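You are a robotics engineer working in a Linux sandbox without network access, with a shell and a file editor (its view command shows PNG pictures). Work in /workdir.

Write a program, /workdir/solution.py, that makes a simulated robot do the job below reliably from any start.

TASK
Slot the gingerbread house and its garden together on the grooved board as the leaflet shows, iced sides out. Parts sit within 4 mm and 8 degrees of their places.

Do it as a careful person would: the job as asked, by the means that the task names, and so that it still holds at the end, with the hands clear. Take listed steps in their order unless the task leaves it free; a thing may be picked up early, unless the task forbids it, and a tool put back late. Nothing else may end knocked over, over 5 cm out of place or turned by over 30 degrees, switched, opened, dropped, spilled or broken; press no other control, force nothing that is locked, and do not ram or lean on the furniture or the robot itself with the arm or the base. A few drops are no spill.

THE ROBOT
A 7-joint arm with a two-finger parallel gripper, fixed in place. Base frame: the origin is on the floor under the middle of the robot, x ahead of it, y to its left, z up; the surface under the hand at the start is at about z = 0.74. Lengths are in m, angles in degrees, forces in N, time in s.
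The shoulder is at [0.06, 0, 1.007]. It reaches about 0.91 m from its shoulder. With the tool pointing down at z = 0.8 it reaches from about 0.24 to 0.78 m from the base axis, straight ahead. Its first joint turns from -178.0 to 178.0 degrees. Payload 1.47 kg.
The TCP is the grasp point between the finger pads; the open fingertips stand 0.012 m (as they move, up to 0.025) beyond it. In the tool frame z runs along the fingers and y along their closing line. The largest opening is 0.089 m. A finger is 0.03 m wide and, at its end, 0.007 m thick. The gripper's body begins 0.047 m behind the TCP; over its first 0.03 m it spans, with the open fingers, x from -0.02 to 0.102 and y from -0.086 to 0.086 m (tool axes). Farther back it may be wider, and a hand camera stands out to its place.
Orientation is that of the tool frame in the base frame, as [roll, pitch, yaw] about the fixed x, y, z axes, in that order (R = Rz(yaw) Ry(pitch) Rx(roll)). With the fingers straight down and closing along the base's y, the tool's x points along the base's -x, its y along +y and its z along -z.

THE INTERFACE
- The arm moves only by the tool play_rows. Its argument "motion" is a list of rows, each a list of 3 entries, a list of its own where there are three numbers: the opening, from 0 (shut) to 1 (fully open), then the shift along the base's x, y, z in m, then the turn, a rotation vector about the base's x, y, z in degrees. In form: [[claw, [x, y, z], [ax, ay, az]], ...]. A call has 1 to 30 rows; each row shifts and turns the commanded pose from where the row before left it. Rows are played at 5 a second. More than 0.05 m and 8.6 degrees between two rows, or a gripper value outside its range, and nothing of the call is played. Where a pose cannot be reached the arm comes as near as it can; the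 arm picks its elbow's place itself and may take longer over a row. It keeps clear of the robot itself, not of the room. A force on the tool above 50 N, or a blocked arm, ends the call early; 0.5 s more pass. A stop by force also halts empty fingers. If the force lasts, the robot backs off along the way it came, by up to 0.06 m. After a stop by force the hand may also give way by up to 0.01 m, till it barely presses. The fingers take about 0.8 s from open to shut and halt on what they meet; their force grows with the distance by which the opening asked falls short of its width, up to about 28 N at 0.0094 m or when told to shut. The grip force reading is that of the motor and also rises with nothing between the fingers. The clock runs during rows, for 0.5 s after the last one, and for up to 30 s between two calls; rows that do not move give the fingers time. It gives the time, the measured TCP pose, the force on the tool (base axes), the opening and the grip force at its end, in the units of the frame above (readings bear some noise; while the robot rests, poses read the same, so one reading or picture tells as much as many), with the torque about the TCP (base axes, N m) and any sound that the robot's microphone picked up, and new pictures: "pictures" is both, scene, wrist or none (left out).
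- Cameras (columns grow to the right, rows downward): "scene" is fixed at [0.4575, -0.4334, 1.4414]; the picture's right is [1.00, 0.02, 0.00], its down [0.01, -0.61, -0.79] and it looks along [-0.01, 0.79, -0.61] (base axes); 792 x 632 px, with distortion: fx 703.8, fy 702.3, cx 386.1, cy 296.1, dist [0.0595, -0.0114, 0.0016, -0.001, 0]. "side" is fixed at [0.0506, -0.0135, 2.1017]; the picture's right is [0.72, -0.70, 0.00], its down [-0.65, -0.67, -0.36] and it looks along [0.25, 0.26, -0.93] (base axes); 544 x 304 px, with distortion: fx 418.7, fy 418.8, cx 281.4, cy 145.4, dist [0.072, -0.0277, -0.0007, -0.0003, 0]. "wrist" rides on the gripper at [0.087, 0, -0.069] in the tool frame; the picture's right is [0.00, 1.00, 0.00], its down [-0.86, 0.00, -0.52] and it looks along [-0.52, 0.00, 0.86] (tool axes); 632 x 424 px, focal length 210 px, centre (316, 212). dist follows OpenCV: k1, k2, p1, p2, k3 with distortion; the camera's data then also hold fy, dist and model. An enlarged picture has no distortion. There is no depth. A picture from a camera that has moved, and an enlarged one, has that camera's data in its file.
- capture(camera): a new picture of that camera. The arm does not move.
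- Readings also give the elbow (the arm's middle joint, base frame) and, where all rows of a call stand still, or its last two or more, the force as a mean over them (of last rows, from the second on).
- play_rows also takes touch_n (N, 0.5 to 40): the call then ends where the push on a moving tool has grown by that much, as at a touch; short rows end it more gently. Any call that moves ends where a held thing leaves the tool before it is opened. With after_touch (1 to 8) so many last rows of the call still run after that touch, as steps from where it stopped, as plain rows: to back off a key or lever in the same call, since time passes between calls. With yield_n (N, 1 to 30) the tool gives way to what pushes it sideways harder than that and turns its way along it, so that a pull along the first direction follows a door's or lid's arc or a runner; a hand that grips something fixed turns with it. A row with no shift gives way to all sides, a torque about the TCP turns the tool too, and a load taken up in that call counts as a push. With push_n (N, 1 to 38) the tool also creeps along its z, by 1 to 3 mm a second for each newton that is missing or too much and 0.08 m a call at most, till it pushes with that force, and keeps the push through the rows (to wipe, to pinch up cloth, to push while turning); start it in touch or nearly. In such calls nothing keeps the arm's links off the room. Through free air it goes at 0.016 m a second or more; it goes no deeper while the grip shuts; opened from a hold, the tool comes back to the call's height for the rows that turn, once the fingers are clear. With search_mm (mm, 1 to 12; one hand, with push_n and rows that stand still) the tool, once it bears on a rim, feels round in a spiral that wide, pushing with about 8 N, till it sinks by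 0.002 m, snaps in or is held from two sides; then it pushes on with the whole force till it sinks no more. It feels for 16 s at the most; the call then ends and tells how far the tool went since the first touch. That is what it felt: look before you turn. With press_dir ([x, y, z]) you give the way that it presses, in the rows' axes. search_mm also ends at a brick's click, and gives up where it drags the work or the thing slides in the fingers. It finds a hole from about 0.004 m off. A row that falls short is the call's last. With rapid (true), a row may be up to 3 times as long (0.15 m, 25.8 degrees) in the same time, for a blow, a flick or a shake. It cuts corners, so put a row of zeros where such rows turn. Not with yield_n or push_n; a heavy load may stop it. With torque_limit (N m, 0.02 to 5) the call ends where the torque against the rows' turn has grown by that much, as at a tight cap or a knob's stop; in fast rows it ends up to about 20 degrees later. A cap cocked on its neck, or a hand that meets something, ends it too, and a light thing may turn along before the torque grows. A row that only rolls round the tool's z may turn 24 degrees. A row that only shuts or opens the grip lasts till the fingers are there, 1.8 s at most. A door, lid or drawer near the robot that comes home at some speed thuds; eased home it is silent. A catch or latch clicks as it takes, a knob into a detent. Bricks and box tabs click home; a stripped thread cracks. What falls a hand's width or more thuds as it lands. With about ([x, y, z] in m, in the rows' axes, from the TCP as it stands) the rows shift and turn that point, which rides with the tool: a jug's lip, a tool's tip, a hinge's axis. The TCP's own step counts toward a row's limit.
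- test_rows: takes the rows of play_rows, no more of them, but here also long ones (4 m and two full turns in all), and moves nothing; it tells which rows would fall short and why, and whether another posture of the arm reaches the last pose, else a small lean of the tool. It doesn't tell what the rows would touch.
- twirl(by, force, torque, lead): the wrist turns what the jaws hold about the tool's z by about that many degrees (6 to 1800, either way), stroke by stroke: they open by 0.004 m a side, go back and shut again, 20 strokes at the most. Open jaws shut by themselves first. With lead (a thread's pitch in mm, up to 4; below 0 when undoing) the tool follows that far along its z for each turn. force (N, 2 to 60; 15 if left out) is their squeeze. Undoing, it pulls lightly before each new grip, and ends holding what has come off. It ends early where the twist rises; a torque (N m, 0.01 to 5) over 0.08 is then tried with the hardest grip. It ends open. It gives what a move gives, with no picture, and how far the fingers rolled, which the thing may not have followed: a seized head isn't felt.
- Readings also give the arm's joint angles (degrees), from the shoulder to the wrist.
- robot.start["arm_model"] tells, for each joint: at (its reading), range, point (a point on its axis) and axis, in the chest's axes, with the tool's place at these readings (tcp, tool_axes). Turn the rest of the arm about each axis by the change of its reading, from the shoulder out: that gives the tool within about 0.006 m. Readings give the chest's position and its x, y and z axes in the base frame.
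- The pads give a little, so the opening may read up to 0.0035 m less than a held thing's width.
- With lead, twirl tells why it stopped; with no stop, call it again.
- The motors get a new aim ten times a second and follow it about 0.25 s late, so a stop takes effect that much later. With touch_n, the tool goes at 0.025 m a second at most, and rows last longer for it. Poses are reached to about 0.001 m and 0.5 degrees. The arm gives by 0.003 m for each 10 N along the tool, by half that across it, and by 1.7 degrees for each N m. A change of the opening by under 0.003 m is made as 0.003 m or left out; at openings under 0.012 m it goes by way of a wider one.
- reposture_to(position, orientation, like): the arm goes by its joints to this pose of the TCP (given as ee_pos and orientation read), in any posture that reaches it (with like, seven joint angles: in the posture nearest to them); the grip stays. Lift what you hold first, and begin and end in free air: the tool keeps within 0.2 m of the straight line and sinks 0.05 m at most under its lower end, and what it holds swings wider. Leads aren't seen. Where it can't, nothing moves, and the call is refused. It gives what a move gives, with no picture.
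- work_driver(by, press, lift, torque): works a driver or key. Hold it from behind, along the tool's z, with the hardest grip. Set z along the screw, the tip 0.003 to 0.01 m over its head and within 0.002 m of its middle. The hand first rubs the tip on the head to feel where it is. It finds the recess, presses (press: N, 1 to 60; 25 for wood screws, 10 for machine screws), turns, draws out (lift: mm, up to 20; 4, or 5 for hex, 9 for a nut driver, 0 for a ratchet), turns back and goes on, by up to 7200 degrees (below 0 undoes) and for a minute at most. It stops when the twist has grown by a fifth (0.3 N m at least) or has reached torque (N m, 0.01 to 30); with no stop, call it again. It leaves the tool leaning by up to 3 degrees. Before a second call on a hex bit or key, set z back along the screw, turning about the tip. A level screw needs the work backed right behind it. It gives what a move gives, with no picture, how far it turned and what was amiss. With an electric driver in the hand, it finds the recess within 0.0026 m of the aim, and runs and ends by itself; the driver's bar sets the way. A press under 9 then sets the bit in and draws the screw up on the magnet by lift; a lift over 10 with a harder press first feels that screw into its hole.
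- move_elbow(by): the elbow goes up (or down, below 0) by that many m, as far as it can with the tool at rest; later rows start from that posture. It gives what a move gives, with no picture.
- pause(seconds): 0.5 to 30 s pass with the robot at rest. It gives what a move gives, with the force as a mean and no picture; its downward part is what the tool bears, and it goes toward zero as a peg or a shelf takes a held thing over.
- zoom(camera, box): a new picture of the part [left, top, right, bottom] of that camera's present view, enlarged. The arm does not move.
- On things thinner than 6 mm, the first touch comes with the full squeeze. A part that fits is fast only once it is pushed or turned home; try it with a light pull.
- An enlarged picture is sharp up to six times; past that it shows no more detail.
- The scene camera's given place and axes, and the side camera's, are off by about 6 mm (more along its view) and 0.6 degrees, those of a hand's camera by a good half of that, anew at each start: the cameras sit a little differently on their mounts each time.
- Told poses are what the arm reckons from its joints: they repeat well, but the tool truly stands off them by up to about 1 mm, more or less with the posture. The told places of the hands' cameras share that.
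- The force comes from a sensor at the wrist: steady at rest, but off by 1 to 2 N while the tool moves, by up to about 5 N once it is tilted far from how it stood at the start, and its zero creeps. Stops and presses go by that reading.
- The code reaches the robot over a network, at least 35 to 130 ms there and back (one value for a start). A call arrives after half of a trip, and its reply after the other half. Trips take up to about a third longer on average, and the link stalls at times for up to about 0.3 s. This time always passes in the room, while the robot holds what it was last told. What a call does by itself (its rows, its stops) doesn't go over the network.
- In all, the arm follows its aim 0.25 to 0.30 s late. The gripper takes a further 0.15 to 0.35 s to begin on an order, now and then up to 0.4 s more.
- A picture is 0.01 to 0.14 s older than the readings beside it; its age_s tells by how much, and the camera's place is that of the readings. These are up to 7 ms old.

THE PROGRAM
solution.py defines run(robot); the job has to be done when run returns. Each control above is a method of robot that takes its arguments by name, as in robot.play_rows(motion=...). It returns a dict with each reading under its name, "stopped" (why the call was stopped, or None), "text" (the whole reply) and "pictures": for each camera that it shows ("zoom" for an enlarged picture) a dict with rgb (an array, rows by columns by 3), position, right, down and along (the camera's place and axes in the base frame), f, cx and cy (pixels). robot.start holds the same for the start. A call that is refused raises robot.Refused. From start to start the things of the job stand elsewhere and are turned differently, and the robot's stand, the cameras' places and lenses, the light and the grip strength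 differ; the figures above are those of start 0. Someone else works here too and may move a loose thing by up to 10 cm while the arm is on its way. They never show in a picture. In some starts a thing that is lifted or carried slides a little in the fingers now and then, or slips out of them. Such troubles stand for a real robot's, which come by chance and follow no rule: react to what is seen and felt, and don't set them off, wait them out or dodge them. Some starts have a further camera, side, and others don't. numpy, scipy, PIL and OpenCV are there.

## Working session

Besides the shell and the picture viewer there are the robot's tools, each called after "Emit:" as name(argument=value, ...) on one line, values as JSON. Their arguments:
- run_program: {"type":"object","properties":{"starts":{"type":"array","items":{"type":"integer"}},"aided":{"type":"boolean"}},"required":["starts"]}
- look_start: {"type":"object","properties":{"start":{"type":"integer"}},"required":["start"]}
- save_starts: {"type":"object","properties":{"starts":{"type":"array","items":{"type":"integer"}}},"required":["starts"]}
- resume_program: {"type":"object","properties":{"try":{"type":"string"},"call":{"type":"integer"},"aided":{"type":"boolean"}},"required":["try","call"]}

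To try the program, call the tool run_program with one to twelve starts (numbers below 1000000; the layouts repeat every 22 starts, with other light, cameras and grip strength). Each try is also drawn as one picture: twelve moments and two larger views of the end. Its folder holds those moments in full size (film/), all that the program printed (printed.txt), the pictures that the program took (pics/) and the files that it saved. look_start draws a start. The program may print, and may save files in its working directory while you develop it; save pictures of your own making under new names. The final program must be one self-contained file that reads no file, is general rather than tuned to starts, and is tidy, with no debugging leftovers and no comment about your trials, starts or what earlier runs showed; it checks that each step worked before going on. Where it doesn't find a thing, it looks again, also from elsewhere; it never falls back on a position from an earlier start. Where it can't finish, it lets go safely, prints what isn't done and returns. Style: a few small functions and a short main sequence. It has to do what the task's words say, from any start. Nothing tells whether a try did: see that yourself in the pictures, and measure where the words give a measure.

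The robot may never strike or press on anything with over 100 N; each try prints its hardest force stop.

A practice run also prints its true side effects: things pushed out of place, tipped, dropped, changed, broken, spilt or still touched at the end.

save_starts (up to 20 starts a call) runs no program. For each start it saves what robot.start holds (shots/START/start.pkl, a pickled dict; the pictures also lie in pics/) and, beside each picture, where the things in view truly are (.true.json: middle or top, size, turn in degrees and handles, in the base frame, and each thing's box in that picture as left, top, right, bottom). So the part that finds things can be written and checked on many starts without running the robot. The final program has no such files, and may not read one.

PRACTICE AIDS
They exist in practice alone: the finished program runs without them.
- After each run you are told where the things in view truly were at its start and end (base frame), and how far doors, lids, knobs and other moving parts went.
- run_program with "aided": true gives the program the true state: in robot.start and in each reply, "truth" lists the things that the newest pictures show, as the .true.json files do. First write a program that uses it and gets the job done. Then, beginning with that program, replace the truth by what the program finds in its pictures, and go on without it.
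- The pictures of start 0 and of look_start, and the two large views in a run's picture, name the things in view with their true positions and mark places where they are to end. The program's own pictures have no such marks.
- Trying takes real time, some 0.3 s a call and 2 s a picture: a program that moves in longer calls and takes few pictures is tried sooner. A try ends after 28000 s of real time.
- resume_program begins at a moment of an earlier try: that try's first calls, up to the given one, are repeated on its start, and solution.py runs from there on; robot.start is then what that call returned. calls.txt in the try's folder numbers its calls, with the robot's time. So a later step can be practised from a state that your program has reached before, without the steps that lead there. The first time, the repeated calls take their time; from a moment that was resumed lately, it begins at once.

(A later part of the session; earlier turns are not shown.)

```bash
cd /workdir && cat src/e_plan.py
```

```text
# ---------------------------------------------------------------- grips, and where they can lead

Grip = collections.namedtuple('Grip', 'cost tool width opening edgewise')       # tool: its pose in the part's frame
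Spot = collections.namedtuple('Spot', 'parent local depth')                     # depth: how far a part goes in there
GROOVE = 12                             # the depth of a spot between rails
HOOKED = 10                             # and of one in the gables' hooks
STAND = 14                              # a roof's lean when it is stood in the hooks
PINCHES = {                             # across which axis, its width and middle there, where the pads may begin
    'gable': (0, 75.6, 0, [89.5]), 'wall': (2, 78, 39, [-60, -35, -10, 20, 45]),
    'roof': (2, 85, 42.5, [-60, -35, -10, 20, 45]), 'short tree': (0, 52, 0, [26]), 'tall tree': (0, 52, 0, [26]),
    'fence': (0, 64, 0, [17]), 'dog': (0, 60, 2, [37])}


def roof_pose(side, lean):
    """A roof in the board's frame with its foot in the hooks of one side, leaning inward."""
    up_slope = THICK * math.sin(math.radians(45 - lean)) / math.sqrt(2)
    corner = pose(0, up_slope - HOOK[0], HOOK[1] + up_slope)
    return HOUSE @ pose(rz=90 * side) @ corner @ pose(rx=-lean) @ pose(y=-THICK / 2)


STEPS = (('window gable', HOUSE @ pose(y=42, rz=180), GROOVE),        # part, its place, how deep it goes in
         ('door gable', HOUSE @ pose(y=-42), GROOVE),
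         ('wall', HOUSE @ pose(x=-42, rz=-90), 100),
         ('wall', HOUSE @ pose(x=42, rz=90), 100),
         ('roof', roof_pose(-1, 45), HOOKED),
         ('roof', roof_pose(1, 45), HOOKED),
         ('chimney', HOUSE @ pose(y=25, z=131.4), 10),
         ('short tree', pose(98, 45), GROOVE),
         ('tall tree', pose(98, 45, rz=90), 67),
         ('fence', pose(-105, -80), GROOVE),
         ('fence', pose(15, -80), GROOVE),
         ('dog', pose(100, -50), GROOVE))


def alike(part):
    """The turns that leave a part looking as it did."""
    if part.kind == 'roof':
        return [np.eye(4), pose(z=85, ry=180)]
    return [np.eye(4)] + [pose(rz=180)] * (part.kind not in ('gable', 'wall', 'dog'))


def leant(matrix, lean):
    """A pose leant toward -y within the play of a groove."""
    return matrix @ pose(z=6.5, rx=lean) @ pose(z=-6.5 + abs(lean) / 16)


def face_grips(kind):
    """Grips on a part's faces, from all round its rim."""
    for heading, tilt in itertools.product((0, 90) if kind == 'chimney' else (0,), range(-180, 180, 10)):
        solid = moved(pose(rz=-heading), make_part(kind, np.eye(4)).solids['brown'][0])
        outline = solid[0, :, ::2] if heading == 0 else [(-12, 0), (12, 0), (12, 42), (-12, 42)]
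        width = np.ptp(solid[..., 1])
        face = np.insert(inside(outline, 2), 1, 0, 1)
        axes = pose(ry=tilt) @ DOWN
        x, _, z = moved(inv(axes), face).T
        slides = np.arange(0, 45, 2)[:, None] * (axes[2] if abs(tilt) <= 50 else (0, 0, -1, 0))
        for shift in range(-140, 141, 5 if abs(tilt) <= 50 else 10):
            under = np.abs(x - slides[:, :1] - shift) < 16
            for overlap in (18, 21, 24, 28, 34, 41, 48) * under[0].any().item():
                tip = z[under[0]].min() + overlap
                held = under & (z - slides[:, 2:3] < tip)
                reserve = 2 * (held.sum(1) > 30).sum()                 # how far the part may slide and still be held
                if held[0].sum() > 70:
                    lever = (face[held[0]].mean(0) - face.mean(0)) @ pose(ry=round(tilt / 101) * 90)[:3, 0]
                    cost = (lever / 15) ** 2 + (200 / held[0].sum()) ** 2 + (45 / reserve) ** 2
                    yield Grip(cost, pose(rz=heading) @ axes @ pose(shift, 0, tip - TIP), width, width + 20, False)


def edge_grips(kind):
    """Grips on two edges of a part that lies flat, with the fingertips as deep as its lower face."""
    axis, width, middle, places = PINCHES[kind]
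    pad = np.array([(x, 0, tip_at(width) - z) for x in range(-15, 16) for z in range(20)])
    for side, pitch, place in itertools.product((1, -1), range(-60, 61, 5), places):
        frame = shifted(np.eye(4), np.eye(3)[axis] * middle)
        frame[:3, 0], frame[:3, 2] = np.eye(3)[2 - axis], (0, side, 0)
        frame[:3, 1] = np.cross(frame[:3, 2], frame[:3, 0])
        x, _, z = moved(pose(ry=pitch), pad).T
        tool = frame @ pose(place - x[z > z.max() - THICK].min(), 0, THICK / 2 - z.max(), ry=pitch)
        yield Grip(40 + axis * (place / 30) ** 2 / 2, tool, width, min(width + 12, OPEN), True)


@functools.cache
def grips(kind):
    found = [*face_grips(kind), *(edge_grips(kind) if kind in PINCHES else ())]
    return found + [grip._replace(tool=grip.tool @ pose(rz=180)) for grip in found]


def awkwardness(tools):
    stretch, roll = posture(raised(tools, 12))
    tilt = np.degrees(np.arccos(-tools[..., 2, 2].clip(-1, 1)))
    strains = (tilt / 28, (stretch - 600) / 20, (170 + 2 * tilt - stretch) / 20, (np.abs(roll) - 130) / 15)
    possible = (tilt < 66) & (125 + 1.4 * tilt < stretch) & (stretch < STRETCH) & (np.abs(roll) < 160)
    return np.where(possible, sum(strain.clip(0) ** 2 for strain in strains), np.inf)


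def crowding(tool, opening, cloud):
    gap = clearance(tool, opening, cloud)
    return math.inf if gap < 3 else max(0, 10 - gap) ** 2 / 8


def pose_of(spot):
    return spot.local if spot.parent is None else spot.parent.pose @ spot.local


def moves(table, part, at, spots):
    """Yields the ways to bring a part from a pose to one of the spots, best first: grip, tool pose there, spot."""
    leans = (0, 8, -8) if at[2, 2] > 0.98 and part.kind != 'chimney' else (0,)
    picks = [(grip._replace(cost=grip.cost + abs(lean) / 2, opening=grip.opening + abs(lean) * grip.tool[2, 3] / 29), frame)
             for lean in leans for frame in [leant(at, lean)] for grip in grips(part.kind)
             if frame[2, :3] @ grip.tool[:3, 2] < -0.4 and not (grip.edgewise and abs(frame[2, 1]) < 0.75)]
    tools = np.array([grip.tool for grip, _ in picks]).reshape(-1, 4, 4)
    starts = np.array([frame for _, frame in picks]).reshape(-1, 4, 4) @ tools
    ends = np.array([pose_of(spot) for spot in spots]).reshape(-1, 1, 4, 4) @ tools
    costs = [grip.cost for grip, _ in picks] + awkwardness(starts) + awkwardness(ends)
    costs[np.outer([spot.depth > GROOVE for spot in spots], [grip.edgewise for grip, _ in picks]) > 0] = math.inf
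    around = functools.cache(lambda j: table.cloud(pose_of(spots[j]), part))
    here = table.cloud(at, part)
    with_part = np.vstack([here, moved(at, part.cloud)])

    @functools.cache
    def at_start(i):
        grip = picks[i][0]
        if any(max(apart(grip.tool, other.tool)) < 9 for other in part.missed):
            return math.inf
        if grip.edgewise:
            return crowding(raised(starts[i], 5), grip.opening, here)
        return crowding(raised(starts[i], 2), grip.opening, with_part) + crowding(starts[i], grip.width, here) / 4

    queue = sorted((costs[j, i], False, j, i) for j, i in np.argwhere(costs < math.inf))
    while queue:
        cost, checked, j, i = heapq.heappop(queue)
        grip = picks[i][0]
        if checked:
            yield grip, starts[i], spots[j]
            continue
        for height, spread in ((5 * grip.edgewise, 0), (5 * grip.edgewise, 12), (35, 12)):
            if cost < math.inf:
                cost += crowding(raised(ends[j, i], height), min(grip.opening, grip.width + spread), around(j))
        if cost < math.inf:
            cost += at_start(i)
        if cost < math.inf:
            heapq.heappush(queue, (cost, True, j, i))


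def entries(table, part, place, depth):
    """The spots at which a part may be set down to end at its place."""
    if part.kind == 'roof':
        place = roof_pose(np.sign(place[0, 3] - HOUSE[0, 3]), STAND)
    if part.kind == 'fence':
        place = leant(place, 4)                 # away from the eaves
    return [Spot(table.board, place @ turn, depth) for turn in alike(part)]


def stands(table, part, turns):
    """Spots in free grooves, for a part that is turned in its plane by one of these angles."""
    spots = []
    for thing, turn in itertools.product([thing for thing in table.things if thing.grooves], turns):
        others = cKDTree(table.cloud(thing.pose, part, thing))
        corners = moved(pose(ry=turn), part.solids['brown'][0][0])
        foot = corners[corners[:, 2] < corners[:, 2].min() + 5]
        standing = pose(-foot[:, 0].mean(), 0, -foot[:, 2].min(), ry=turn)
        for (groove, room), heading, lean in itertools.product(thing.grooves, (0, 180), (-5, 5)):
            spot = Spot(thing, leant(groove @ pose(rz=heading), lean) @ standing, GROOVE)
            if np.ptp(foot[:, 0]) < 2 * room and others.query(moved(pose_of(spot), part.cloud[::3]))[0].min() > 10:
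                spots.append(spot)
    return spots


def beds(table, part, turns):
    """Spots on the bare table, for a part that is turned about its x by one of these angles."""
    size = norm(part.cloud - part.middle, axis=1).max()
    things = cKDTree(table.cloud(table.board.pose, part, radius=900)[:, :2])
    places = level_grid(SHOULDER, 750, 20)[..., :2].reshape(-1, 2).astype(float)
    room = np.minimum(things.query(places)[0], [cv2.pointPolygonTest(table.corners, p, True) - 15 for p in places]) - size
    worth = np.where(room > 0, np.minimum(room, 60) - np.abs(norm(places - SHOULDER[:2], axis=1) - 530) / 4, -np.inf)
    chosen = []
    while len(chosen) < 10 and worth.max() > -60:
        chosen.append(places[worth.argmax()])
        worth[norm(places - chosen[-1], axis=1) < 70] = -np.inf
    spots = []
    for place, turn, heading in itertools.product(chosen, turns, range(0, 360, 30)):
        lying = pose(rx=turn, rz=heading) @ pose(*-part.middle)
        spots.append(Spot(None, shifted(lying, (*place, TABLE_Z - moved(lying, part.cloud)[:, 2].min())), 0))
    return spots


def stages(table, part, place, depth):
    """Yields groups of spots, from the part's place back to those that only bring it a step nearer."""
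    yield entries(table, part, place, depth)
    yield beds(table, part, [0]) if part.kind == 'chimney' else stands(table, part, [0] + [180] * (part.kind == 'roof'))
    if part.kind in ('wall', 'roof'):
        yield stands(table, part, (90, -90))
    yield beds(table, part, (90, -90))


def intruders(part, at, cloud):
    """How many of the points lie well within a part at a pose."""
    points = moved(inv(at), cloud)
    points = points[(np.abs(points - part.middle) < (80, part.cloud[:, 1].max() - 1, 70)).all(1)]
    return sum(cv2.pointPolygonTest(np.float32(OUTLINES[part.kind]), point, True) > 2 for point in points[:, ::2].tolist())


def is_free(table, part, way):
    """Whether a part can pass through these poses without running into anything."""
    cloud = table.cloud(part.pose, part)
    return max(intruders(part, at, cloud) for at in way) <= intruders(part, part.pose, cloud) + 1


def plan(table, part, place, depth):
    """The best move to the part's place, or else to a spot from which it can be gripped better; None if it has none."""
    if not is_free(table, part, line(part.pose, raised(part.pose, 150), 4)):
        return None
    nearer = []
    for spots in stages(table, part, place, depth):
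        tried = []
        for grip, start, spot in itertools.islice(moves(table, part, part.pose, spots), 300):
            if sum(spot is other for other in tried) >= (1 if nearer else 6):
                continue
            tried.append(spot)
            if (not nearer or any(next(moves(table, part, pose_of(spot), group), None) for group in nearer)) \
                    and table.arm.can_go(start, pose_of(spot) @ grip.tool):
                return grip, start, spot
        nearer.append(spots)
    return None


def room(table, part, at):
    """The gap, up to 12, that the hand can keep when it grips a part that lies at a pose."""
    cloud = table.cloud(at, part)
    tools = at @ np.array([grip.tool for grip in grips(part.kind)])
    costs = awkwardness(tools) + [grip.cost + 99 * (part.kind in PINCHES and not grip.edgewise) for grip in grips(part.kind)]
    return max([min(12, clearance(raised(tools[i], 5), grips(part.kind)[i].opening, cloud, TABLE_Z - 10)) - costs[i] / 4
                for i in np.argsort(costs)[:48:3]])


def flattened(part, at):
    """The pose that a part takes when it comes to lie flat on the table."""
    upward = max((*at[:3, :3].T, *-at[:3, :3].T) if part.kind == 'chimney' else (at[:3, 1], -at[:3, 1]), key=lambda v: v[2])
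    turn = Rotation.align_vectors([(0, 0, 1)], [upward])[0].as_rotvec(degrees=True)
    at = turned(at, turn, moved(at, part.middle))
    return raised(at, TABLE_Z - moved(at, part.cloud)[:, 2].min())


def drags(table, part):
    """The poses to which a lying part can be slid in a straight line, those with the most room first."""
    things = cKDTree(table.cloud(part.pose, part, radius=500)[:, :2])
    found = []
    for heading in range(0, 360, 10):
        at = part.pose
        for distance in range(20, 250, 20):
            before, at = at, shifted(at, pose(rz=heading)[:3, 0] * 20)
            if things.query(moved(at, part.cloud[::3])[:, :2])[0].min() > 5:
                at = flattened(part, at)
            if (cv2.pointPolygonTest(table.corners, moved(at, part.middle)[:2].tolist(), True) < 80
                    or not is_free(table, part, line(before, at, 4))):
                break
            found.append((distance / 50 - room(table, part, at), at))
    return [at for _, at in sorted(found, key=lambda option: option[0])]


def plan_drag(table, part):
    """Where shut fingertips can press on a lying part to slide it out into the open, and the pose it will then have."""
    face = part.middle + (0, math.copysign(part.cloud[:, 1].max(), part.pose[2, 1]), 0)
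    axes = np.array([pose(rz=bearing) @ pose(ry=tilt) @ pose(rz=roll - bearing) @ DOWN @ pose(z=-TIP)
                     for tilt in (0, 20, 40) for bearing in range(0, 360, 45 if tilt else 360) for roll in range(0, 360, 30)])
    cloud = table.cloud(part.pose, part, radius=500)
    for end in drags(table, part)[:10]:
        first, last = (shifted(axes, moved(at, face) + (0, 0, 8)) for at in (part.pose, end))
        costs = awkwardness(first) + awkwardness(last)
        for i in np.argsort(costs)[:np.isfinite(costs).sum()]:
            way = [raised(first[i], 40), first[i], *line(first[i], last[i], 25)]
            if all(clearance(tool, 10, cloud) > 5 for tool in way):
                return first[i], end
    raise Trouble(f'there is no way to get at the {part.name}')
```

```bash
cd /workdir && cat src/f_job.py hook.py hook_more.py mk.sh dev.py lg.py show.py ov.py
```

```text
# ---------------------------------------------------------------- taking and placing

SLIDE = 26                              # how far a part may have slid down between the fingers


def approach(table, part, place, depth):
    """Brings the open hand over a part. Gives the grip, the tool's pose for it and the spot that it suits, or None."""
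    arm = table.arm
    for _ in range(4):
        arm.untwist()
        move = plan(table, part, place, depth)
        if move is None:
            return None
        grip, start, spot = move
        seen_at, arm.opening = part.pose, min(grip.opening, OPEN)
        arm.travel(shifted(start, 55 * upward(start)), table.top() + 55)
        if table.track(part) and max(apart(seen_at, part.pose)) < 6:
            return grip, part.pose @ inv(seen_at) @ start, spot
    raise Mishap('it could not be measured')


def upward(tool):
    """The direction that is most nearly up and square to the fingers' closing line."""
    up = np.cross(tool[:3, 1], np.cross((0, 0, 1), tool[:3, 1]))
    return up / norm(up)


def take(arm, part, grip, start):
    """Grips the part and lifts it out of its groove."""
    up = upward(start)
    if reach_for(arm, grip, start, up):
        arm.set_jaws(grip.width - 1 if part.kind == 'chimney' else 0)           # the chimney dents in a full grip
        if grip.width - 4 < arm.width < grip.width + 2:
            slack = inv(arm.hand.pose) @ start
            part.parent, part.local = arm.hand, shifted(inv(grip.tool), slack[:3, 3] * (1, 0, 1))
            part.missed, arm.load = [], arm.width
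            return arm.move(shifted(arm.aim, 14 * up), step=4)
        arm.set_jaws(grip.opening)
    part.missed.append(grip)
    arm.glide(shifted(start, 55 * up))
    raise Mishap('it could not be gripped')


def reach_for(arm, grip, start, up):
    """Brings the open fingers round a part. Tells whether nothing was in their way."""
    if not grip.edgewise:
        return arm.glide(start, step=5, touch_n=4)
    growth = start[:3, 2] * (tip_at(grip.width) - tip_at(arm.width))            # the fingers lengthen as they shut
    arm.glide(shifted(start, 11 * up + growth), step=5)
    arm.glide(shifted(start, -2.5 * up + growth), step=0.7, touch_n=3, settle=0)
    short = (arm.hand.pose - start)[:3, 3] @ up - growth @ up
    arm.move(shifted(arm.hand.pose, 0.4 * up - growth))
    return short < 3


def carry(table, part, grip, spot):
    """Brings the held part over a spot, no higher than the things on the way ask for, and measures it there."""
    arm = table.arm
    for _ in range(4):
        seen_at = pose_of(spot)
        above = raised(seen_at @ inv(part.local), spot.depth + 30)
        pivot = moved(part.local, part.middle * grip.edgewise)
        cloud = table.cloud(above, part, radius=900)
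        things = cKDTree(cloud)
        for height in np.arange(max(arm.aim[2, 3], above[2, 3]), 1100, 15):
            way = crossing(arm.aim, above, height, pivot)
            points = np.vstack([moved(tool @ part.local, part.cloud[::4]) for tool in way])
            if (points[:, 2].min() > TABLE_Z + 30 and things.query(points, distance_upper_bound=22)[0].min() > 22
                    and all(clearance(tool, arm.width, cloud) > 20 for tool in way)):
                break
        arm.travel(above, height, pivot)
        if grip.edgewise:                       # a part may swing between pads that hold only its edges
            tool = arm.hand.pose
            met = fit([arm.look()], table.things, {arm.hand: (2, 0, 2, 0, 5, 0)}, (14, 7, 3))[part]
            held, arm.hand.local = part.pose, tool
            if met > 0.5:
                part.hand_over(arm.hand, held)
        if spot.parent is None or table.track(spot.parent) and max(apart(seen_at, pose_of(spot))) < 6:
            return
    raise Mishap('its place could not be measured')


def seat(arm, part, spot):
    """Lowers the part by touch, trying again a little aside where it catches. Tells whether it went in."""
    home = pose_of(spot)
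    goal, pivot = home @ inv(part.local), part.local[:3, 3]
    short = lambda: arm.hand.pose[2, 3] - goal[2, 3]
    arm.glide(raised(goal, spot.depth + 25), pivot, step=4, settle=0)
    highest = 0
    for aside in (0, 0), (-2.5, 0), (2.5, 0), (0, 1.5), (0, -1.5), (0, 0):
        target = shifted(goal, home[:3, :2] @ aside * (1, 1, 0))
        arm.move(raised(target, arm.aim[2, 3] - goal[2, 3]), settle=0, touch_n=4)
        arm.glide(raised(target, -3), pivot, step=2, touch_n=4, settle=0)
        if 1.5 < short() < SLIDE and spot.depth >= GROOVE:
            arm.press([arm.aim] * 12, 6, yield_n=1.5)                           # the chamfers guide it in
        highest = max(highest, short())
        if short() < SLIDE and (short() < max(2.5, highest - 4) or spot.depth != GROOVE):
            break
        arm.move(raised(arm.aim, 3), step=2)
    return short() < SLIDE


def lay_roof(arm, roof, home):
    """Lets a roof that stands in the hooks lean on the inner finger, and draws that finger to the ridge."""
    arm.set_jaws(22)
    arm.move(raised(arm.aim, max(0, TIP - 20 - moved(roof.local, roof.cloud)[:, 2].min())), step=4)
    tips = moved(arm.aim, [(x, y, TIP) for x in (-16, 16) for y in (-11, 11)])
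    tips = moved(inv(home @ pose(y=THICK / 2, rx=45)), tips)
    inner = tips[tips[:, 1] > tips[:, 1].mean()]
    tip = inner[inner[:, 2].argmin()]
    arm.move(shifted(arm.aim, (home @ pose(rx=45))[:3, 1:3] @ (np.array([55, 62]) - tip[1:])), step=3)


def in_place(table, part, place):
    home = table.board.pose @ place
    return part.parent is not table.arm.hand and any(
        norm(moved(home, part.middle) - moved(part.pose, part.middle)) < 3.5 and apart(home @ turn, part.pose)[1] < 6
        for turn in alike(part))


def drag(table, part):
    """Slides a part that lies where it cannot be gripped out into the open, under the fingertips."""
    arm = table.arm
    if moved(part.pose, part.middle)[2] > TABLE_Z + 50:
        raise Trouble(f'there is no way to take the {part.name}')
    start, end = plan_drag(table, part)
    arm.opening = 10
    arm.travel(raised(start, 30), table.top() + 55)
    if not arm.glide(raised(start, -18), step=2, touch_n=3, settle=0):
        way = line(arm.aim, shifted(arm.aim, (moved(end, part.middle) - moved(part.pose, part.middle)) * (1.1, 1.1, 0)), 3)
        arm.press(way, 4)
        part.hand_over(None, end)
    arm.glide(raised(arm.aim, 55))
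    part.missed = []
    table.locate(part)


def shift_part(table, part, place, depth):
    """Moves the part to its place, or a step nearer to that, and looks whether it stays there."""
    arm = table.arm
    move = approach(table, part, place, depth)
    if move is None:
        return drag(table, part)
    grip, start, spot = move
    origin = Spot(part.parent, part.local, max(GROOVE, depth * (part.parent is table.board)))
    take(arm, part, grip, start)
    for spot in spot, origin:                   # a part that does not go in is put back
        carry(table, part, grip, spot)
        if seat(arm, part, spot):
            break
    rest, arm.load = pose_of(spot), None
    part.hand_over(arm.hand, rest)
    if part.kind == 'roof' and spot.depth == HOOKED:
        rest = table.board.pose @ place
        lay_roof(arm, part, rest)
    else:
        arm.set_jaws(min(grip.opening, grip.width + 12))
    part.hand_over(spot.parent, rest)
    arm.glide(raised(arm.aim, 55), step=5)
    if not table.confirm(part, table.look_round(moved(rest, part.middle), part.span, 110)):
        recover(table, part, place)


def recover(table, part, place):
    """Finds a part that has gone astray, and the parts that it has knocked on its way."""
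    path = [moved(part.pose, part.middle)]
    views = table.locate(part, table.board.pose @ place)
    path.append(moved(part.pose, part.middle))
    near = [thing for thing in table.others(part)
            if 'brown' in thing.solids and norm((path - thing.pose[:3, 3])[:, :2], axis=1).min() < 200]
    table.review(near, views)


def let_go(table):
    """Sets down by touch whatever is still held, and lifts the open hand clear."""
    arm = table.arm
    if arm.load:
        arm.load = None
        arm.glide(raised(arm.aim, TABLE_Z - arm.aim[2, 3]), step=5, touch_n=4)
        arm.set_jaws(arm.width + 14)
    for thing in table.family(arm.hand)[1:]:
        thing.hand_over(None, thing.pose)
    arm.glide(raised(arm.aim, 60))
    arm.opening = 30


def build(table, jobs):
    """Works on the first part that is not at its place, until a last look shows them all there."""
    tries = collections.Counter()
    while True:
        todo = [job for job in jobs if not in_place(table, *job[:2])]
        if not todo:
            table.review([part for part, _, _ in jobs], table.look_round(table.board.pose[:3, 3], None, 160))
            if all(in_place(table, *job[:2]) for job in jobs):
                return
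            continue
        part, place, depth = todo[0]
        tries[part] += 1
        if tries[part] > 14:
            raise Trouble(f'the {part.name} would not stay at its place')
        try:
            shift_part(table, part, place, depth)
        except Mishap as mishap:
            print(f'Looking for the {part.name}: {mishap}.')
            let_go(table)
            recover(table, part, place)
        if in_place(table, part, place):
            part.hand_over(table.board, table.board.pose @ place)


def allot(table):
    """Gives each step its part, the nearer of two that are alike first."""
    spare = sorted(table.things, key=lambda thing: to_polar(thing.pose)[1])
    return [(spare.pop([thing.name for thing in spare].index(name)), place, depth) for name, place, depth in STEPS]


def run(robot):
    table, jobs = Table(Arm(robot)), []
    try:
        table.survey()
        jobs = allot(table)
        build(table, jobs)
    except (Trouble, Mishap, robot.Refused) as trouble:
        left = [part.name for part, place, _ in jobs if not in_place(table, part, place)] if jobs else ['all parts']
        print(f'Stopped: {trouble}. Not in place: {", ".join(left)}.')
        let_go(table)


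# ==== dev hook
import pickle as _pickle
_LOG=open('dev.log','w'); _LOOKS=[]; _T={}; _CALLS=[]
def say(*a):
    print(*a,file=_LOG,flush=True)
def _r(v,n=1): return '['+' '.join('%.*f'%(n,x) for x in np.ravel(v))+']'
def _six(P): return _r(np.r_[P[:3,3],turn_between(np.eye(4),P)])
class _Proxy:
    def __init__(s,r): s.r=r; s.start=r.start; s.Refused=r.Refused; s.n=0; s.truth=r.start.get('truth') or []
    def __getattr__(s,name):
        f=getattr(s.r,name)
        def g(**k):
            rep=f(**k); s.n+=1; s.last=rep
            _CALLS.append((s.n,name,k,{a:b for a,b in rep.items() if a not in('pictures','truth')}))
            if rep.get('truth') and rep.get('pictures'): s.truth=rep['truth']
            if name=='play_rows':
                t=rep['text']
                odd=[l for l in t.splitlines() if any(w in l for w in ('sound','fell short','left','heard'))]
                if odd or (rep['stopped'] and 'as much as was asked' not in rep['stopped']): say('   !',s.n,str(rep['stopped'])[:90],[o[:60] for o in odd if 'stopped' not in o],'t',rep['time_s'])
            for cam,p in (rep.get('pictures') or {}).items():
                t=_T.get('table')
                if t:
                    al=t.things+[t.arm.hand]
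                    _LOOKS.append(dict(n=s.n,cam=k.get('camera'),key=cam,meta={a:b for a,b in p.items() if a!='rgb'},hand=t.arm.hand.pose,width=t.arm.width,stage=_T.get('stage'),part=t.things.index(_T['part']) if _T.get('part') in t.things else None,
                        cams={a:b.local for a,b in t.arm.cameras.items()},things=[(x.name,al.index(x.parent) if x.parent in al else None,x.local) for x in t.things],slack=[x.slack for x in t.things],room=(t.corners,t.walls),truth=rep.get('truth')))
            return rep
        return g
def _mid(part):
    c=np.vstack([s.reshape(-1,3) for g in part.solids.values() for s in g]); return (c.min(0)+c.max(0))/2
def _true(part,P=None):
    P=part.pose if P is None else P
    m=moved(P,_mid(part)); c=[t for t in _T['robot'].truth if t['name'].endswith(part.name)]
    if not c: return 'no truth'
    t=min(c,key=lambda t:norm(np.array(t['centre'])*1e3-m))
    y=math.degrees(math.atan2(P[1,0],P[0,0]))
    return 'true-est %s yaw %.0f tilt %s'%(_r(P[:3,:3].T@(np.array(t['centre'])*1e3-m)),(t['yaw']-y+180)%360-180,t['tilt'])
def _wrap(name,before=None,after=None,owner=None):
    f=getattr(owner,name) if owner else globals()[name]
    def g(*a,**k):
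        if before: before(*a,**k)
        r=f(*a,**k)
        if after: after(r,*a,**k)
        return r
    setattr(owner,name,g) if owner else globals().__setitem__(name,g)
def _stage(n):
    def b(*a,**k): _T['stage']=n
    return b
def _n(): return _T['robot'].n
def _tilt(T): return round(math.degrees(math.acos(-T[2,2].clip(-1,1))))
_wrap('survey',lambda t:_T.__setitem__('table',t),lambda r,t:say('survey n=%d board'%_n(),_six(t.board.pose)),Table)
_wrap('recognise',None,lambda r,t,root,*a: say('  recognise',root.name,r,_r(root.pose[:3,3])) if not r or _T.get('stage') else None,Table)
def _build_b(t,part,place,depth):
    _T['stage']='take'
    if _T.get('part') is not part: _T['part']=part; _T['k']=[s[1] is place for s in STEPS].index(True); say('== %s n=%d'%(part.name,_n()))
def _placed_a(r,t,part,place,*a): say('  in place',in_place(t,part,place),_six(inv(t.board.pose@place@pose(*part.middle))@part.pose@pose(*part.middle)))
_wrap('shift_part',_build_b,_placed_a)
_wrap('plan_drag',None,lambda r,t,part: say('  drag tilt',_tilt(r[0]),_r((r[1]-part.pose)[:3,3],0)))
_wrap('review',lambda t,parts,v:(say('  review n=%d'%_n(),len(parts)),_T.__setitem__('stage','review')),None,Table)
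_wrap('plan',None,lambda r,t,part,*a: say('  no plan') if r is None else say('  plan %s%d > %s %d depth %d'%('E' if r[0].edgewise else 'F',_tilt(r[1]),r[2].parent and r[2].parent.name,_tilt(pose_of(r[2])@r[0].tool),r[2].depth)))
_wrap('take',_stage('take'),lambda r,arm,part,grip,*a: say('  held n=%d w %.1f/%.1f'%(_n(),arm.width,grip.width)))
_wrap('reach_for',None,lambda r,arm,grip,start,up: say('  reach n=%d'%_n(),r,_r((inv(start)@arm.hand.pose)[:3,3])) if grip.edgewise or not r else None)
def _measure_a(r,t,thing,*a): say('  measure n=%d'%_n(),thing.name,'%.2f'%r,_true(thing) if not thing.grooves else _true(_T['part']))
_wrap('measure',None,_measure_a,Table)
_wrap('locate',lambda *a:_T.__setitem__('stage','locate'),None,Table)
_wrap('identify',None,lambda r,t,part,v,k,place,g: say('  identify n=%d'%_n(),part.name,r,'%.2f'%_T['share'],_r(place,0),_r(part.pose[:3,3],0),'normal',_r(part.pose[:3,1],2),_true(part)),Table)
_wrap('best_fit',None,lambda r,*a:_T.__setitem__('share',r[0]),Table)
_wrap('carry',_stage('carry'))
def _seat_b(arm,part,spot): _T['stage']='seat'; _T['home']=pose_of(spot)
_wrap('seat',_seat_b,lambda *a:_T.__setitem__('stage','placed'))
def _glide_a(r,arm,*a,**k):
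    if k.get('touch_n') and _T.get('stage')=='seat':
        say('  touch' if not r else '  no touch','n=%d'%_n(),_six(inv(_T['home'])@_T['part'].pose))
_wrap('glide',None,_glide_a,Arm)
_wrap('press',None,lambda r,arm,*a,**k: say('  pressed',_six(inv(_T['home'])@_T['part'].pose)) if _T['stage']=='seat' else None,Arm)
_travel=Arm.travel
def _travel_drop(arm,goal,height,pivot=(0,0,TIP)):
    if _T.get('stage')=='carry' and _DROPS.get(_T['k']):
        f=_DROPS.pop(_T['k']); way=arm.route(arm.aim,goal,height,pivot)
        way=[p for a,b in zip([arm.aim]+way,way) for p in line(a,b,45)]; i=max(1,int(f*len(way)))
        arm.through(way[:i],settle=0); w=arm.opening; arm.load=None; arm.opening=arm.width+10
        arm.through(way[i:i+4],settle=0); arm.set_jaws(w); say('  LET FALL at',_r(arm.hand.pose[:3,3],0))
        raise Mishap('let fall')
    return _travel(arm,goal,height,pivot)
Arm.travel=_travel_drop
_run=run
def run(robot):
    _T['robot']=p=_Proxy(robot)
    try: _run(p)
    finally:
        _pickle.dump(dict(looks=_LOOKS,calls=_CALLS,start={k:v for k,v in robot.start.items() if k!='pictures'}),open('looks.pkl','wb'))
cat src/*.py hook.py hook_more.py > solution.py; echo "_DROPS=${1:-dict()}" >> solution.py
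import sys,time,pickle,glob
exec(''.join(open(f).read() for f in sorted(glob.glob('/workdir/src/*.py'))))
from lib_dev import mosaic,save
def tp(t): return pose(t['centre'][0]*1e3,t['centre'][1]*1e3,0,rz=t['yaw'])
def yaw(P): return math.degrees(math.atan2(P[1,0],P[0,0]))
def err(P,Q,sym=360):
    y=(yaw(P)-yaw(Q)+sym/2)%sym-sym/2
    return '%5.1f %5.1f'%(norm(P[:2,3]-Q[:2,3]),y)
class Fake:
    def __init__(s,start): s.start=start
def survey_data(s):
    d=pickle.load(open(f'/workdir/runs/008_start{s}/log.pkl','rb'))
    arm=Arm(Fake(d['start'])); V={}
    V['start']=[arm.view(c,d['start']['pictures'][c]) for c in arm.cameras]
    tr={}
    for e in d['log']:
        arm.hand.local=e['tool']; arm.width=e['width']
        V.setdefault(e['tag'],[]).append(arm.view(e['cam'],e['pic']))
        for t in e['truth'] or []: tr[(t['name'],tuple(t['centre']))]=t
    return arm,V,list(tr.values())
def overlay(view,things,scale=1):
    im=cv2.resize(view.rgb.astype(np.uint8),None,fx=scale,fy=scale,interpolation=cv2.INTER_CUBIC)
    im[cv2.resize(view.covered(),None,fx=scale,fy=scale,interpolation=cv2.INTER_NEAREST)>0,2]=160
    for thing,colour,points,pixels,normals in outlines(view,things):
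        for p in pixels: cv2.circle(im,tuple(np.round(((p+0.5)*scale-0.5)*16).astype(int)),12,(255,255,0) if colour=='brown' else (255,0,255),-1,cv2.LINE_AA,4)
    return im
class Run:
        s.path=path if path.startswith('/') else '/workdir/runs/'+path
        d=pickle.load(open(s.path+'/looks.pkl','rb')); s.looks=d['looks']; s.calls=d['calls']; s.start=d['start']
        import lib_dev
        s.start['pictures']={c:lib_dev.pic(f'{s.path}/pics/000_{c}.png') for c in ('wrist','scene')}
    def index(s,n): return [i for i,l in enumerate(s.looks) if l['n']==n][0]
    def table(s,n):
        L=s.looks[s.index(n)]; arm=Arm(Fake(s.start)); t=Table(arm)
        arm.hand.local=arm.aim=L['hand']; arm.width=L['width']
        for k,v in L['cams'].items(): arm.cameras[k].local=v
        racks=list(RACKS)
        for name,par,local in L['things']:
            x=t.board if name=='board' else make_rack(*racks.pop(0))[0] if name=='rack' else make_leaflet() if name=='leaflet' else make_part(name,local)
            x.local=local; t.things.append(x)
        al=t.things+[arm.hand]
        for x,(name,par,local) in zip(t.things,L['things']): x.parent=None if par is None else al[par]
        for x,k in zip(t.things,L.get('slack',[])): x.slack=k
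        if 'room' in L: t.corners,t.walls=L['room']
        return t,(t.things[L['part']] if L['part'] is not None else None)
    def view(s,t,n):
        L=s.looks[s.index(n)]; p=dict(L['meta']); f=sorted(glob.glob(f'{s.path}/pics/*.png'),key=lambda f:int(f.split('/')[-1].split('_')[0]))[-len(s.looks):][s.index(n)]
        p['rgb']=cv2.imread(f)[:,:,::-1].copy(); t.arm.hand.local=L['hand']; t.arm.width=L['width']
        return t.arm.view(L['cam'],p)
    def list(s):
        return [(l['n'],l['cam'][0],l['stage'],l['things'][l['part']][0] if l['part'] is not None else None) for l in s.looks]
def mid(part):
    c=np.vstack([s.reshape(-1,3) for g in part.solids.values() for s in g]); return (c.min(0)+c.max(0))/2
def true_err(part,truth):
    P=part.pose; m=moved(P,mid(part)); c=[t for t in truth or [] if t['name'].endswith(part.name)]
    if not c: return np.full(3,np.nan)
    t=min(c,key=lambda t:norm(np.array(t['centre'])*1e3-m))
    return P[:3,:3].T@(np.array(t['centre'])*1e3-m)
def six(P): return np.round(np.r_[P[:3,3],turn_between(np.eye(4),P)],1)
np.set_printoptions(suppress=True,linewidth=200)
"""short digest of a run's dev.log: only the parts where something was unusual"""
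import sys,re,glob
for d in sorted(sum([glob.glob('/workdir/runs/%s*'%a) for a in sys.argv[1:]],[])):
    blocks=open(d+'/dev.log').read().split('== ')[1:]; print(d.split('/')[-1],len(blocks),'parts'); offs=[]
    for b in blocks:
        L=b.splitlines()
        low=[float(m) for m in re.findall(r'measure n=\d+ [a-z ]+ (0\.\d+)',b)]
        plain=b.count('plan ')==1 and b.count('touch')==1 and 'place True' in b and 'identify' not in b and ('!' not in b or b.startswith('chimney') and b.count('!')==1) and min(low,default=0)>0.55
        if plain: offs.append('%.0f'%max(map(abs,map(float,re.search(r'place True \[(\S+) (\S+) (\S+)',b).groups()))))
        else: print('==',b[:2600].replace('true-est ','').replace('  measure',' m').replace('\n','\n') ,end='')
    print('   plain offsets',*offs)
from dev import *
def show(r,a,b):
    for n,name,k,rep in r.calls:
        if a<=n<=b:
            m=k.get('motion')
            print(n,name,len(m) if m else '',m[0][0] if m else '',{x:y for x,y in k.items() if x!='motion'},np.round(np.array(rep.get('ee_pos',[0]))*1e3,1),rep.get('orientation'),'w',rep.get('width'),'gf',rep.get('grasp_force'),'F',rep.get('wrist_force'),str(rep.get('stopped'))[:50],rep.get('joint angles'))
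if __name__=='__main__':
    r=Run(sys.argv[1]); show(r,int(sys.argv[2]),int(sys.argv[3]))
from dev import *
r=Run(sys.argv[1]); ns=list(map(int,sys.argv[2:])); ims=[]
for n in ns:
    t,part=r.table(n); ims.append(overlay(r.view(t,n),t.things))
mosaic(ims,2,'v')
```

```bash
cd /workdir && cat runs/025_start0/dev.log | head -60; python3 show.py 025_start0 30 72 | cut -c1-260
```

```text
survey n=16 board [390.7 315.5 750.2 0.0 -0.1 -143.2]
== window gable n=16
  plan F30 > board 30 depth 12
  measure n=20 window gable 0.81 true-est [-0.2 -0.0 -0.5] yaw 1 tilt 0
  held n=23 w 6.1/7.0
  LET FALL at [572 270 967]
  identify n=43 window gable True 0.81 [545 198 746] [595 198 749] normal [-0.05 0.04 1.00] true-est [0.4 0.4 -0.1] yaw -0 tilt 93
  review n=43 5
  identify n=59 roof True 0.93 [735 208 790] [739 212 832] normal [0.70 0.69 -0.16] true-est [-0.1 -0.5 0.1] yaw -179 tilt 10
  plan E43 > board 50 depth 12
  measure n=62 window gable 0.80 true-est [0.5 0.5 -0.6] yaw -0 tilt 93
  reach n=65 True [1.9 -0.1 -0.6]
  identify n=85 window gable True 0.52 [530 196 744] [598 199 745] normal [-0.03 0.08 1.00] true-est [1.2 2.3 0.4] yaw 0 tilt 93
  review n=85 4
  no plan
  drag tilt 0 [-20 -3 0]
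  identify n=105 window gable True 0.51 [513 192 741] [580 196 739] normal [0.02 0.04 1.00] true-est [1.1 2.4 0.7] yaw -0 tilt 90
  in place False [-20.7 -104.1 -77.3 46.8 -92.9 -93.1]
  plan E19 > board 65 depth 12
  measure n=108 window gable 0.70 true-est [1.0 3.0 0.4] yaw -0 tilt 90
  reach n=111 False [2.1 -1.4 -4.5]
  identify n=129 window gable True 0.45 [513 192 740] [580 195 739] normal [0.02 0.03 1.00] true-est [0.8 2.5 1.1] yaw -0 tilt 90
  review n=129 4
  plan E29 > board 60 depth 12
  measure n=132 window gable 0.84 true-est [0.9 2.9 0.7] yaw -0 tilt 90
  reach n=135 False [3.1 -1.3 -2.7]
  identify n=153 window gable True 0.49 [513 193 741] [581 196 739] normal [0.02 0.03 1.00] true-est [1.3 2.8 1.2] yaw -0 tilt 90
  review n=153 4
  plan E19 > board 65 depth 12
  measure n=157 window gable 0.47 true-est [1.0 2.0 1.8] yaw -0 tilt 90
  reach n=160 False [-1.0 0.9 -3.1]
  identify n=178 window gable True 0.49 [513 193 741] [581 195 739] normal [0.02 0.03 1.00] true-est [0.9 2.8 1.2] yaw -0 tilt 90
  review n=178 4
  no plan
  drag tilt 0 [-10 -17 0]
  identify n=198 window gable True 0.49 [502 180 741] [569 189 739] normal [0.02 0.02 1.00] true-est [0.3 2.7 1.6] yaw 0 tilt 90
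  in place False [-36.9 -108.9 -77.6 51.4 -88.8 -90.2]
  plan E29 > board 60 depth 12
  measure n=201 window gable 0.88 true-est [0.4 3.0 1.1] yaw 0 tilt 90
  reach n=204 False [1.2 0.7 -4.6]
  identify n=222 window gable True 0.49 [502 179 741] [569 189 738] normal [0.03 0.01 1.00] true-est [0.4 2.5 1.6] yaw 0 tilt 90
  review n=222 4
  plan E38 > board 50 depth 12
  measure n=225 window gable 0.89 true-est [0.5 2.5 1.5] yaw 0 tilt 90
  reach n=228 True [0.8 1.4 -2.8]
  identify n=248 window gable False 0.43 [505 181 740] [569 189 738] normal [0.03 0.01 1.00] true-est [-0.1 2.6 -1.6] yaw -1 tilt 90
  identify n=256 window gable False 0.43 [514 180 746] [569 189 738] normal [0.03 0.01 1.00] true-est [-0.1 2.6 -1.6] yaw -1 tilt 90
  identify n=264 window gable False 0.43 [592 114 746] [569 189 738] normal [0.03 0.01 1.00] true-est [-0.1 2.6 -1.6] yaw -1 tilt 90
  identify n=272 window gable False 0.21 [580 258 866] [569 189 738] normal [0.03 0.01 1.00] true-est [-0.1 2.6 -1.6] yaw -1 tilt 90
  identify n=288 window gable False 0.42 [504 178 743] [569 189 738] normal [0.03 0.01 1.00] true-est [-0.1 2.6 -1.6] yaw -1 tilt 90
  identify n=296 window gable False 0.42 [517 184 746] [569 189 738] normal [0.03 0.01 1.00] true-est [-0.1 2.6 -1.6] yaw -1 tilt 90
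  identify n=304 window gable False 0.44 [589 112 758] [569 189 738] normal [0.03 0.01 1.00] true-est [-0.1 2.6 -1.6] yaw -1 tilt 90
  identify n=312 window gable True 0.56 [421 154 914] [572 190 736] normal [0.08 0.07 0.99] true-est [1.1 1.4 1.3] yaw -1 tilt 90
  review n=312 4
  plan E45 > board 40 depth 12
  measure n=315 window gable 0.58 true-est [1.0 1.8 1.2] yaw -1 tilt 90
  reach n=318 False [2.1 1.5 -3.2]
  identify n=336 window gable False 0.42 [504 181 739] [572 190 736] normal [0.07 0.07 1.00] true-est [1.0 1.8 1.2] yaw -1 tilt 90
  identify n=344 window gable False 0.42 [511 181 746] [572 190 736] normal [0.07 0.07 1.00] true-est [1.0 1.8 1.2] yaw -1 tilt 90
  identify n=352 window gable False 0.42 [589 115 758] [572 190 736] normal [0.07 0.07 1.00] true-est [1.0 1.8 1.2] yaw -1 tilt 90
30 play_rows 9 0.34 {} [ 558.4  261.7 1091.3] [-180.0, -4.9, 27.9] w 0.0301 gf 0.1 F [-0.1, -0.2, 0.0] None [33.7, 13.4, -7.2, 81.1, 1.8, 80.7, -1.3]
31 capture   {'camera': 'wrist'} [0.] None w None gf None F None None None
32 play_rows 9 0.34 {} [ 516.1  121.4 1091.7] [179.9, -17.9, 14.9] w 0.0301 gf 0.0 F [-0.3, -0.2, 0.3] None [31.2, -15.9, -14.1, 118.1, -5.3, 59.5, 4.0]
33 capture   {'camera': 'wrist'} [0.] None w None gf None F None None None
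34 play_rows 9 0.34 {} [ 397.6  176.9 1091.8] [-179.8, -16.2, 27.8] w 0.0301 gf 0.0 F [-0.1, -0.4, 0.3] None [35.7, -32.3, -6.1, 130.8, -4.1, 65.2, 3.4]
35 capture   {'camera': 'wrist'} [0.] None w None gf None F None None None
36 play_rows 7 0.34 {} [ 393.5  246.4 1091.6] [-179.9, -18.0, 36.4] w 0.0301 gf 0.1 F [-0.4, -0.3, 0.2] None [39.8, -26.8, -2.7, 127.7, -1.6, 61.0, 1.3]
37 zoom   {'camera': 'wrist', 'box': [283, 81, 475, 210]} [0.] None w None gf None F None None None
38 play_rows 9 0.34 {} [ 527.8  191.1 1090.9] [-179.9, -5.0, 22.3] w 0.0301 gf 0.0 F [-0.1, -0.4, 0.0] None [32.3, 1.2, -10.2, 96.5, 0.3, 77.4, -0.3]
39 zoom   {'camera': 'wrist', 'box': [212, 75, 418, 213]} [0.] None w None gf None F None None None
40 play_rows 9 0.34 {} [ 470.    58.  1091.4] [179.7, -18.0, 8.2] w 0.0301 gf 0.1 F [-0.1, -0.4, 0.3] None [26.9, -27.9, -14.8, 127.7, -9.7, 61.6, 7.7]
41 zoom   {'camera': 'wrist', 'box': [155, 81, 347, 210]} [0.] None w None gf None F None None None
42 play_rows 9 0.34 {} [ 365.2  125.  1091.8] [179.7, -6.0, 22.2] w 0.0301 gf 0.1 F [-0.3, -0.4, 0.1] None [32.6, -34.1, -7.2, 128.3, -4.9, 79.6, 5.0]
43 zoom   {'camera': 'wrist', 'box': [213, 0, 414, 134]} [0.] None w None gf None F None None None
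44 play_rows 16 0.34 {} [582.8 272.  972.8] [180.0, -18.0, 27.8] w 0.0301 gf 0.1 F [-0.4, -0.5, 0.2] None [33.4, 10.5, -6.3, 109.2, 1.9, 42.4, -1.5]
45 capture   {'camera': 'wrist'} [0.] None w None gf None F None None None
46 play_rows 8 0.34 {} [653.5 179.6 973.1] [180.0, -5.0, 17.1] w 0.0301 gf 0.1 F [-0.2, -0.4, 0.2] None [27.2, 26.1, -13.5, 83.0, 6.7, 66.6, -4.1]
47 capture   {'camera': 'wrist'} [0.] None w None gf None F None None None
48 play_rows 8 0.34 {} [646.4  63.6 972.9] [179.9, -17.9, 6.3] w 0.0301 gf 0.0 F [-0.4, -0.3, 0.2] None [23.3, 11.1, -18.2, 108.8, 5.1, 42.8, -3.6]
49 capture   {'camera': 'wrist'} [0.] None w None gf None F None None None
50 play_rows 9 0.34 {} [537.1 144.6 973.2] [179.7, -31.1, 16.9] w 0.0301 gf 0.1 F [0.0, -0.2, 0.5] None [28.1, -11.7, -11.5, 141.1, -6.8, 19.3, 5.1]
51 capture   {'camera': 'wrist'} [0.] None w None gf None F None None None
52 play_rows 9 0.34 {} [587.7 276.8 972.6] [-180.0, -18.0, 27.6] w 0.0301 gf 0.1 F [-0.4, -0.3, 0.1] None [34.0, 11.8, -6.8, 107.5, 2.1, 42.9, -1.3]
53 zoom   {'camera': 'wrist', 'box': [299, 54, 535, 212]} [0.] None w None gf None F None None None
54 play_rows 8 0.34 {} [652.6 182.5 972.7] [-180.0, -5.0, 17.2] w 0.0301 gf 0.1 F [-0.6, -0.3, 0.1] None [27.5, 26.1, -13.4, 83.2, 6.6, 66.5, -3.9]
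55 zoom   {'camera': 'wrist', 'box': [176, 12, 454, 198]} [0.] None w None gf None F None None None
56 play_rows 8 0.34 {} [652.3  68.4 973. ] [179.9, -17.7, 6.6] w 0.0301 gf 0.0 F [-0.4, -0.3, 0.0] None [23.3, 12.4, -18.0, 107.0, 5.5, 43.5, -3.7]
57 zoom   {'camera': 'wrist', 'box': [95, 53, 331, 212]} [0.] None w None gf None F None None None
58 play_rows 9 0.34 {} [543.  148.7 973.2] [-180.0, -30.9, 17.3] w 0.0301 gf 0.0 F [-0.4, 0.0, 0.6] None [29.0, -10.3, -12.1, 139.6, -5.2, 19.7, 3.6]
59 zoom   {'camera': 'wrist', 'box': [206, 20, 425, 167]} [0.] None w None gf None F None None None
60 test_rows 30 0.34 {} [0.] None w None gf None F None None None
61 play_rows 14 0.98 {} [499.1 195.9 816.9] [176.7, -42.6, 5.6] w 0.0877 gf 0.0 F [-0.4, -0.2, 0.8] None [-3.1, 10.3, 28.0, 140.1, -116.9, 22.0, 129.7]
62 capture   {'camera': 'wrist'} [0.] None w None gf None F None None None
63 play_rows 12 0.98 {} [501.  193.7 770.6] [176.7, -42.6, 5.6] w 0.0877 gf 0.0 F [-0.7, -0.4, 0.8] None [-0.6, 19.0, 26.2, 138.2, -126.6, 27.8, 138.5]
64 play_rows 20 0.98 {'touch_n': 3} [501.2 193.8 761.4] [176.8, -42.6, 5.5] w 0.0877 gf 0.1 F [-0.6, -0.5, 1.7] stopped in row 18: the force on the tool changed b [-0.7, 20.8, 26.3, 137.8, -128.3, 29.0, 139.8]
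65 play_rows 3 0.98 {} [499.9 193.7 763.5] [176.7, -42.6, 5.6] w 0.0877 gf 0.0 F [-0.6, -0.2, 0.8] None [-0.6, 20.2, 26.3, 138.1, -127.9, 28.8, 139.6]
66 play_rows 3 0.0 {} [499.2 194.  765.8] [177.0, -42.7, 5.6] w 0.0688 gf 22.9 F [-2.0, 0.1, 6.3] None [-0.8, 19.8, 26.4, 138.3, -128.1, 28.4, 139.8]
67 play_rows 3 0.98 {} [499.  193.9 765.8] [176.9, -42.7, 5.6] w 0.0867 gf 0.0 F [-0.5, -0.4, 0.7] None [-0.8, 19.7, 26.4, 138.3, -128.0, 28.4, 139.7]
68 play_rows 8 0.98 {} [498.8 195.3 816.6] [176.9, -42.7, 5.6] w 0.0867 gf 0.0 F [-0.5, -0.6, 0.5] None [-1.3, 10.1, 26.0, 140.1, -117.7, 21.5, 130.7]
69 play_rows 8 0.98 {} [498.6 196.  876.6] [176.9, -42.7, 5.6] w 0.0867 gf 0.1 F [-0.5, 0.0, 0.6] None [-2.0, -0.9, 24.7, 142.4, -98.7, 14.4, 112.2]
70 play_rows 15 0.34 {} [375.2 239.8 972.7] [179.9, -18.0, 37.1] w 0.0304 gf 0.0 F [-0.6, -0.1, 0.4] None [44.2, -27.3, -6.6, 147.7, -5.0, 41.6, 4.0]
71 capture   {'camera': 'wrist'} [0.] None w None gf None F None None None
72 play_rows 9 0.34 {} [510.5 187.1 972.5] [180.0, -5.1, 22.7] w 0.0304 gf 0.0 F [-0.7, -0.2, 0.0] None [37.2, -0.4, -14.6, 117.8, -0.1, 57.6, -0.1]
```

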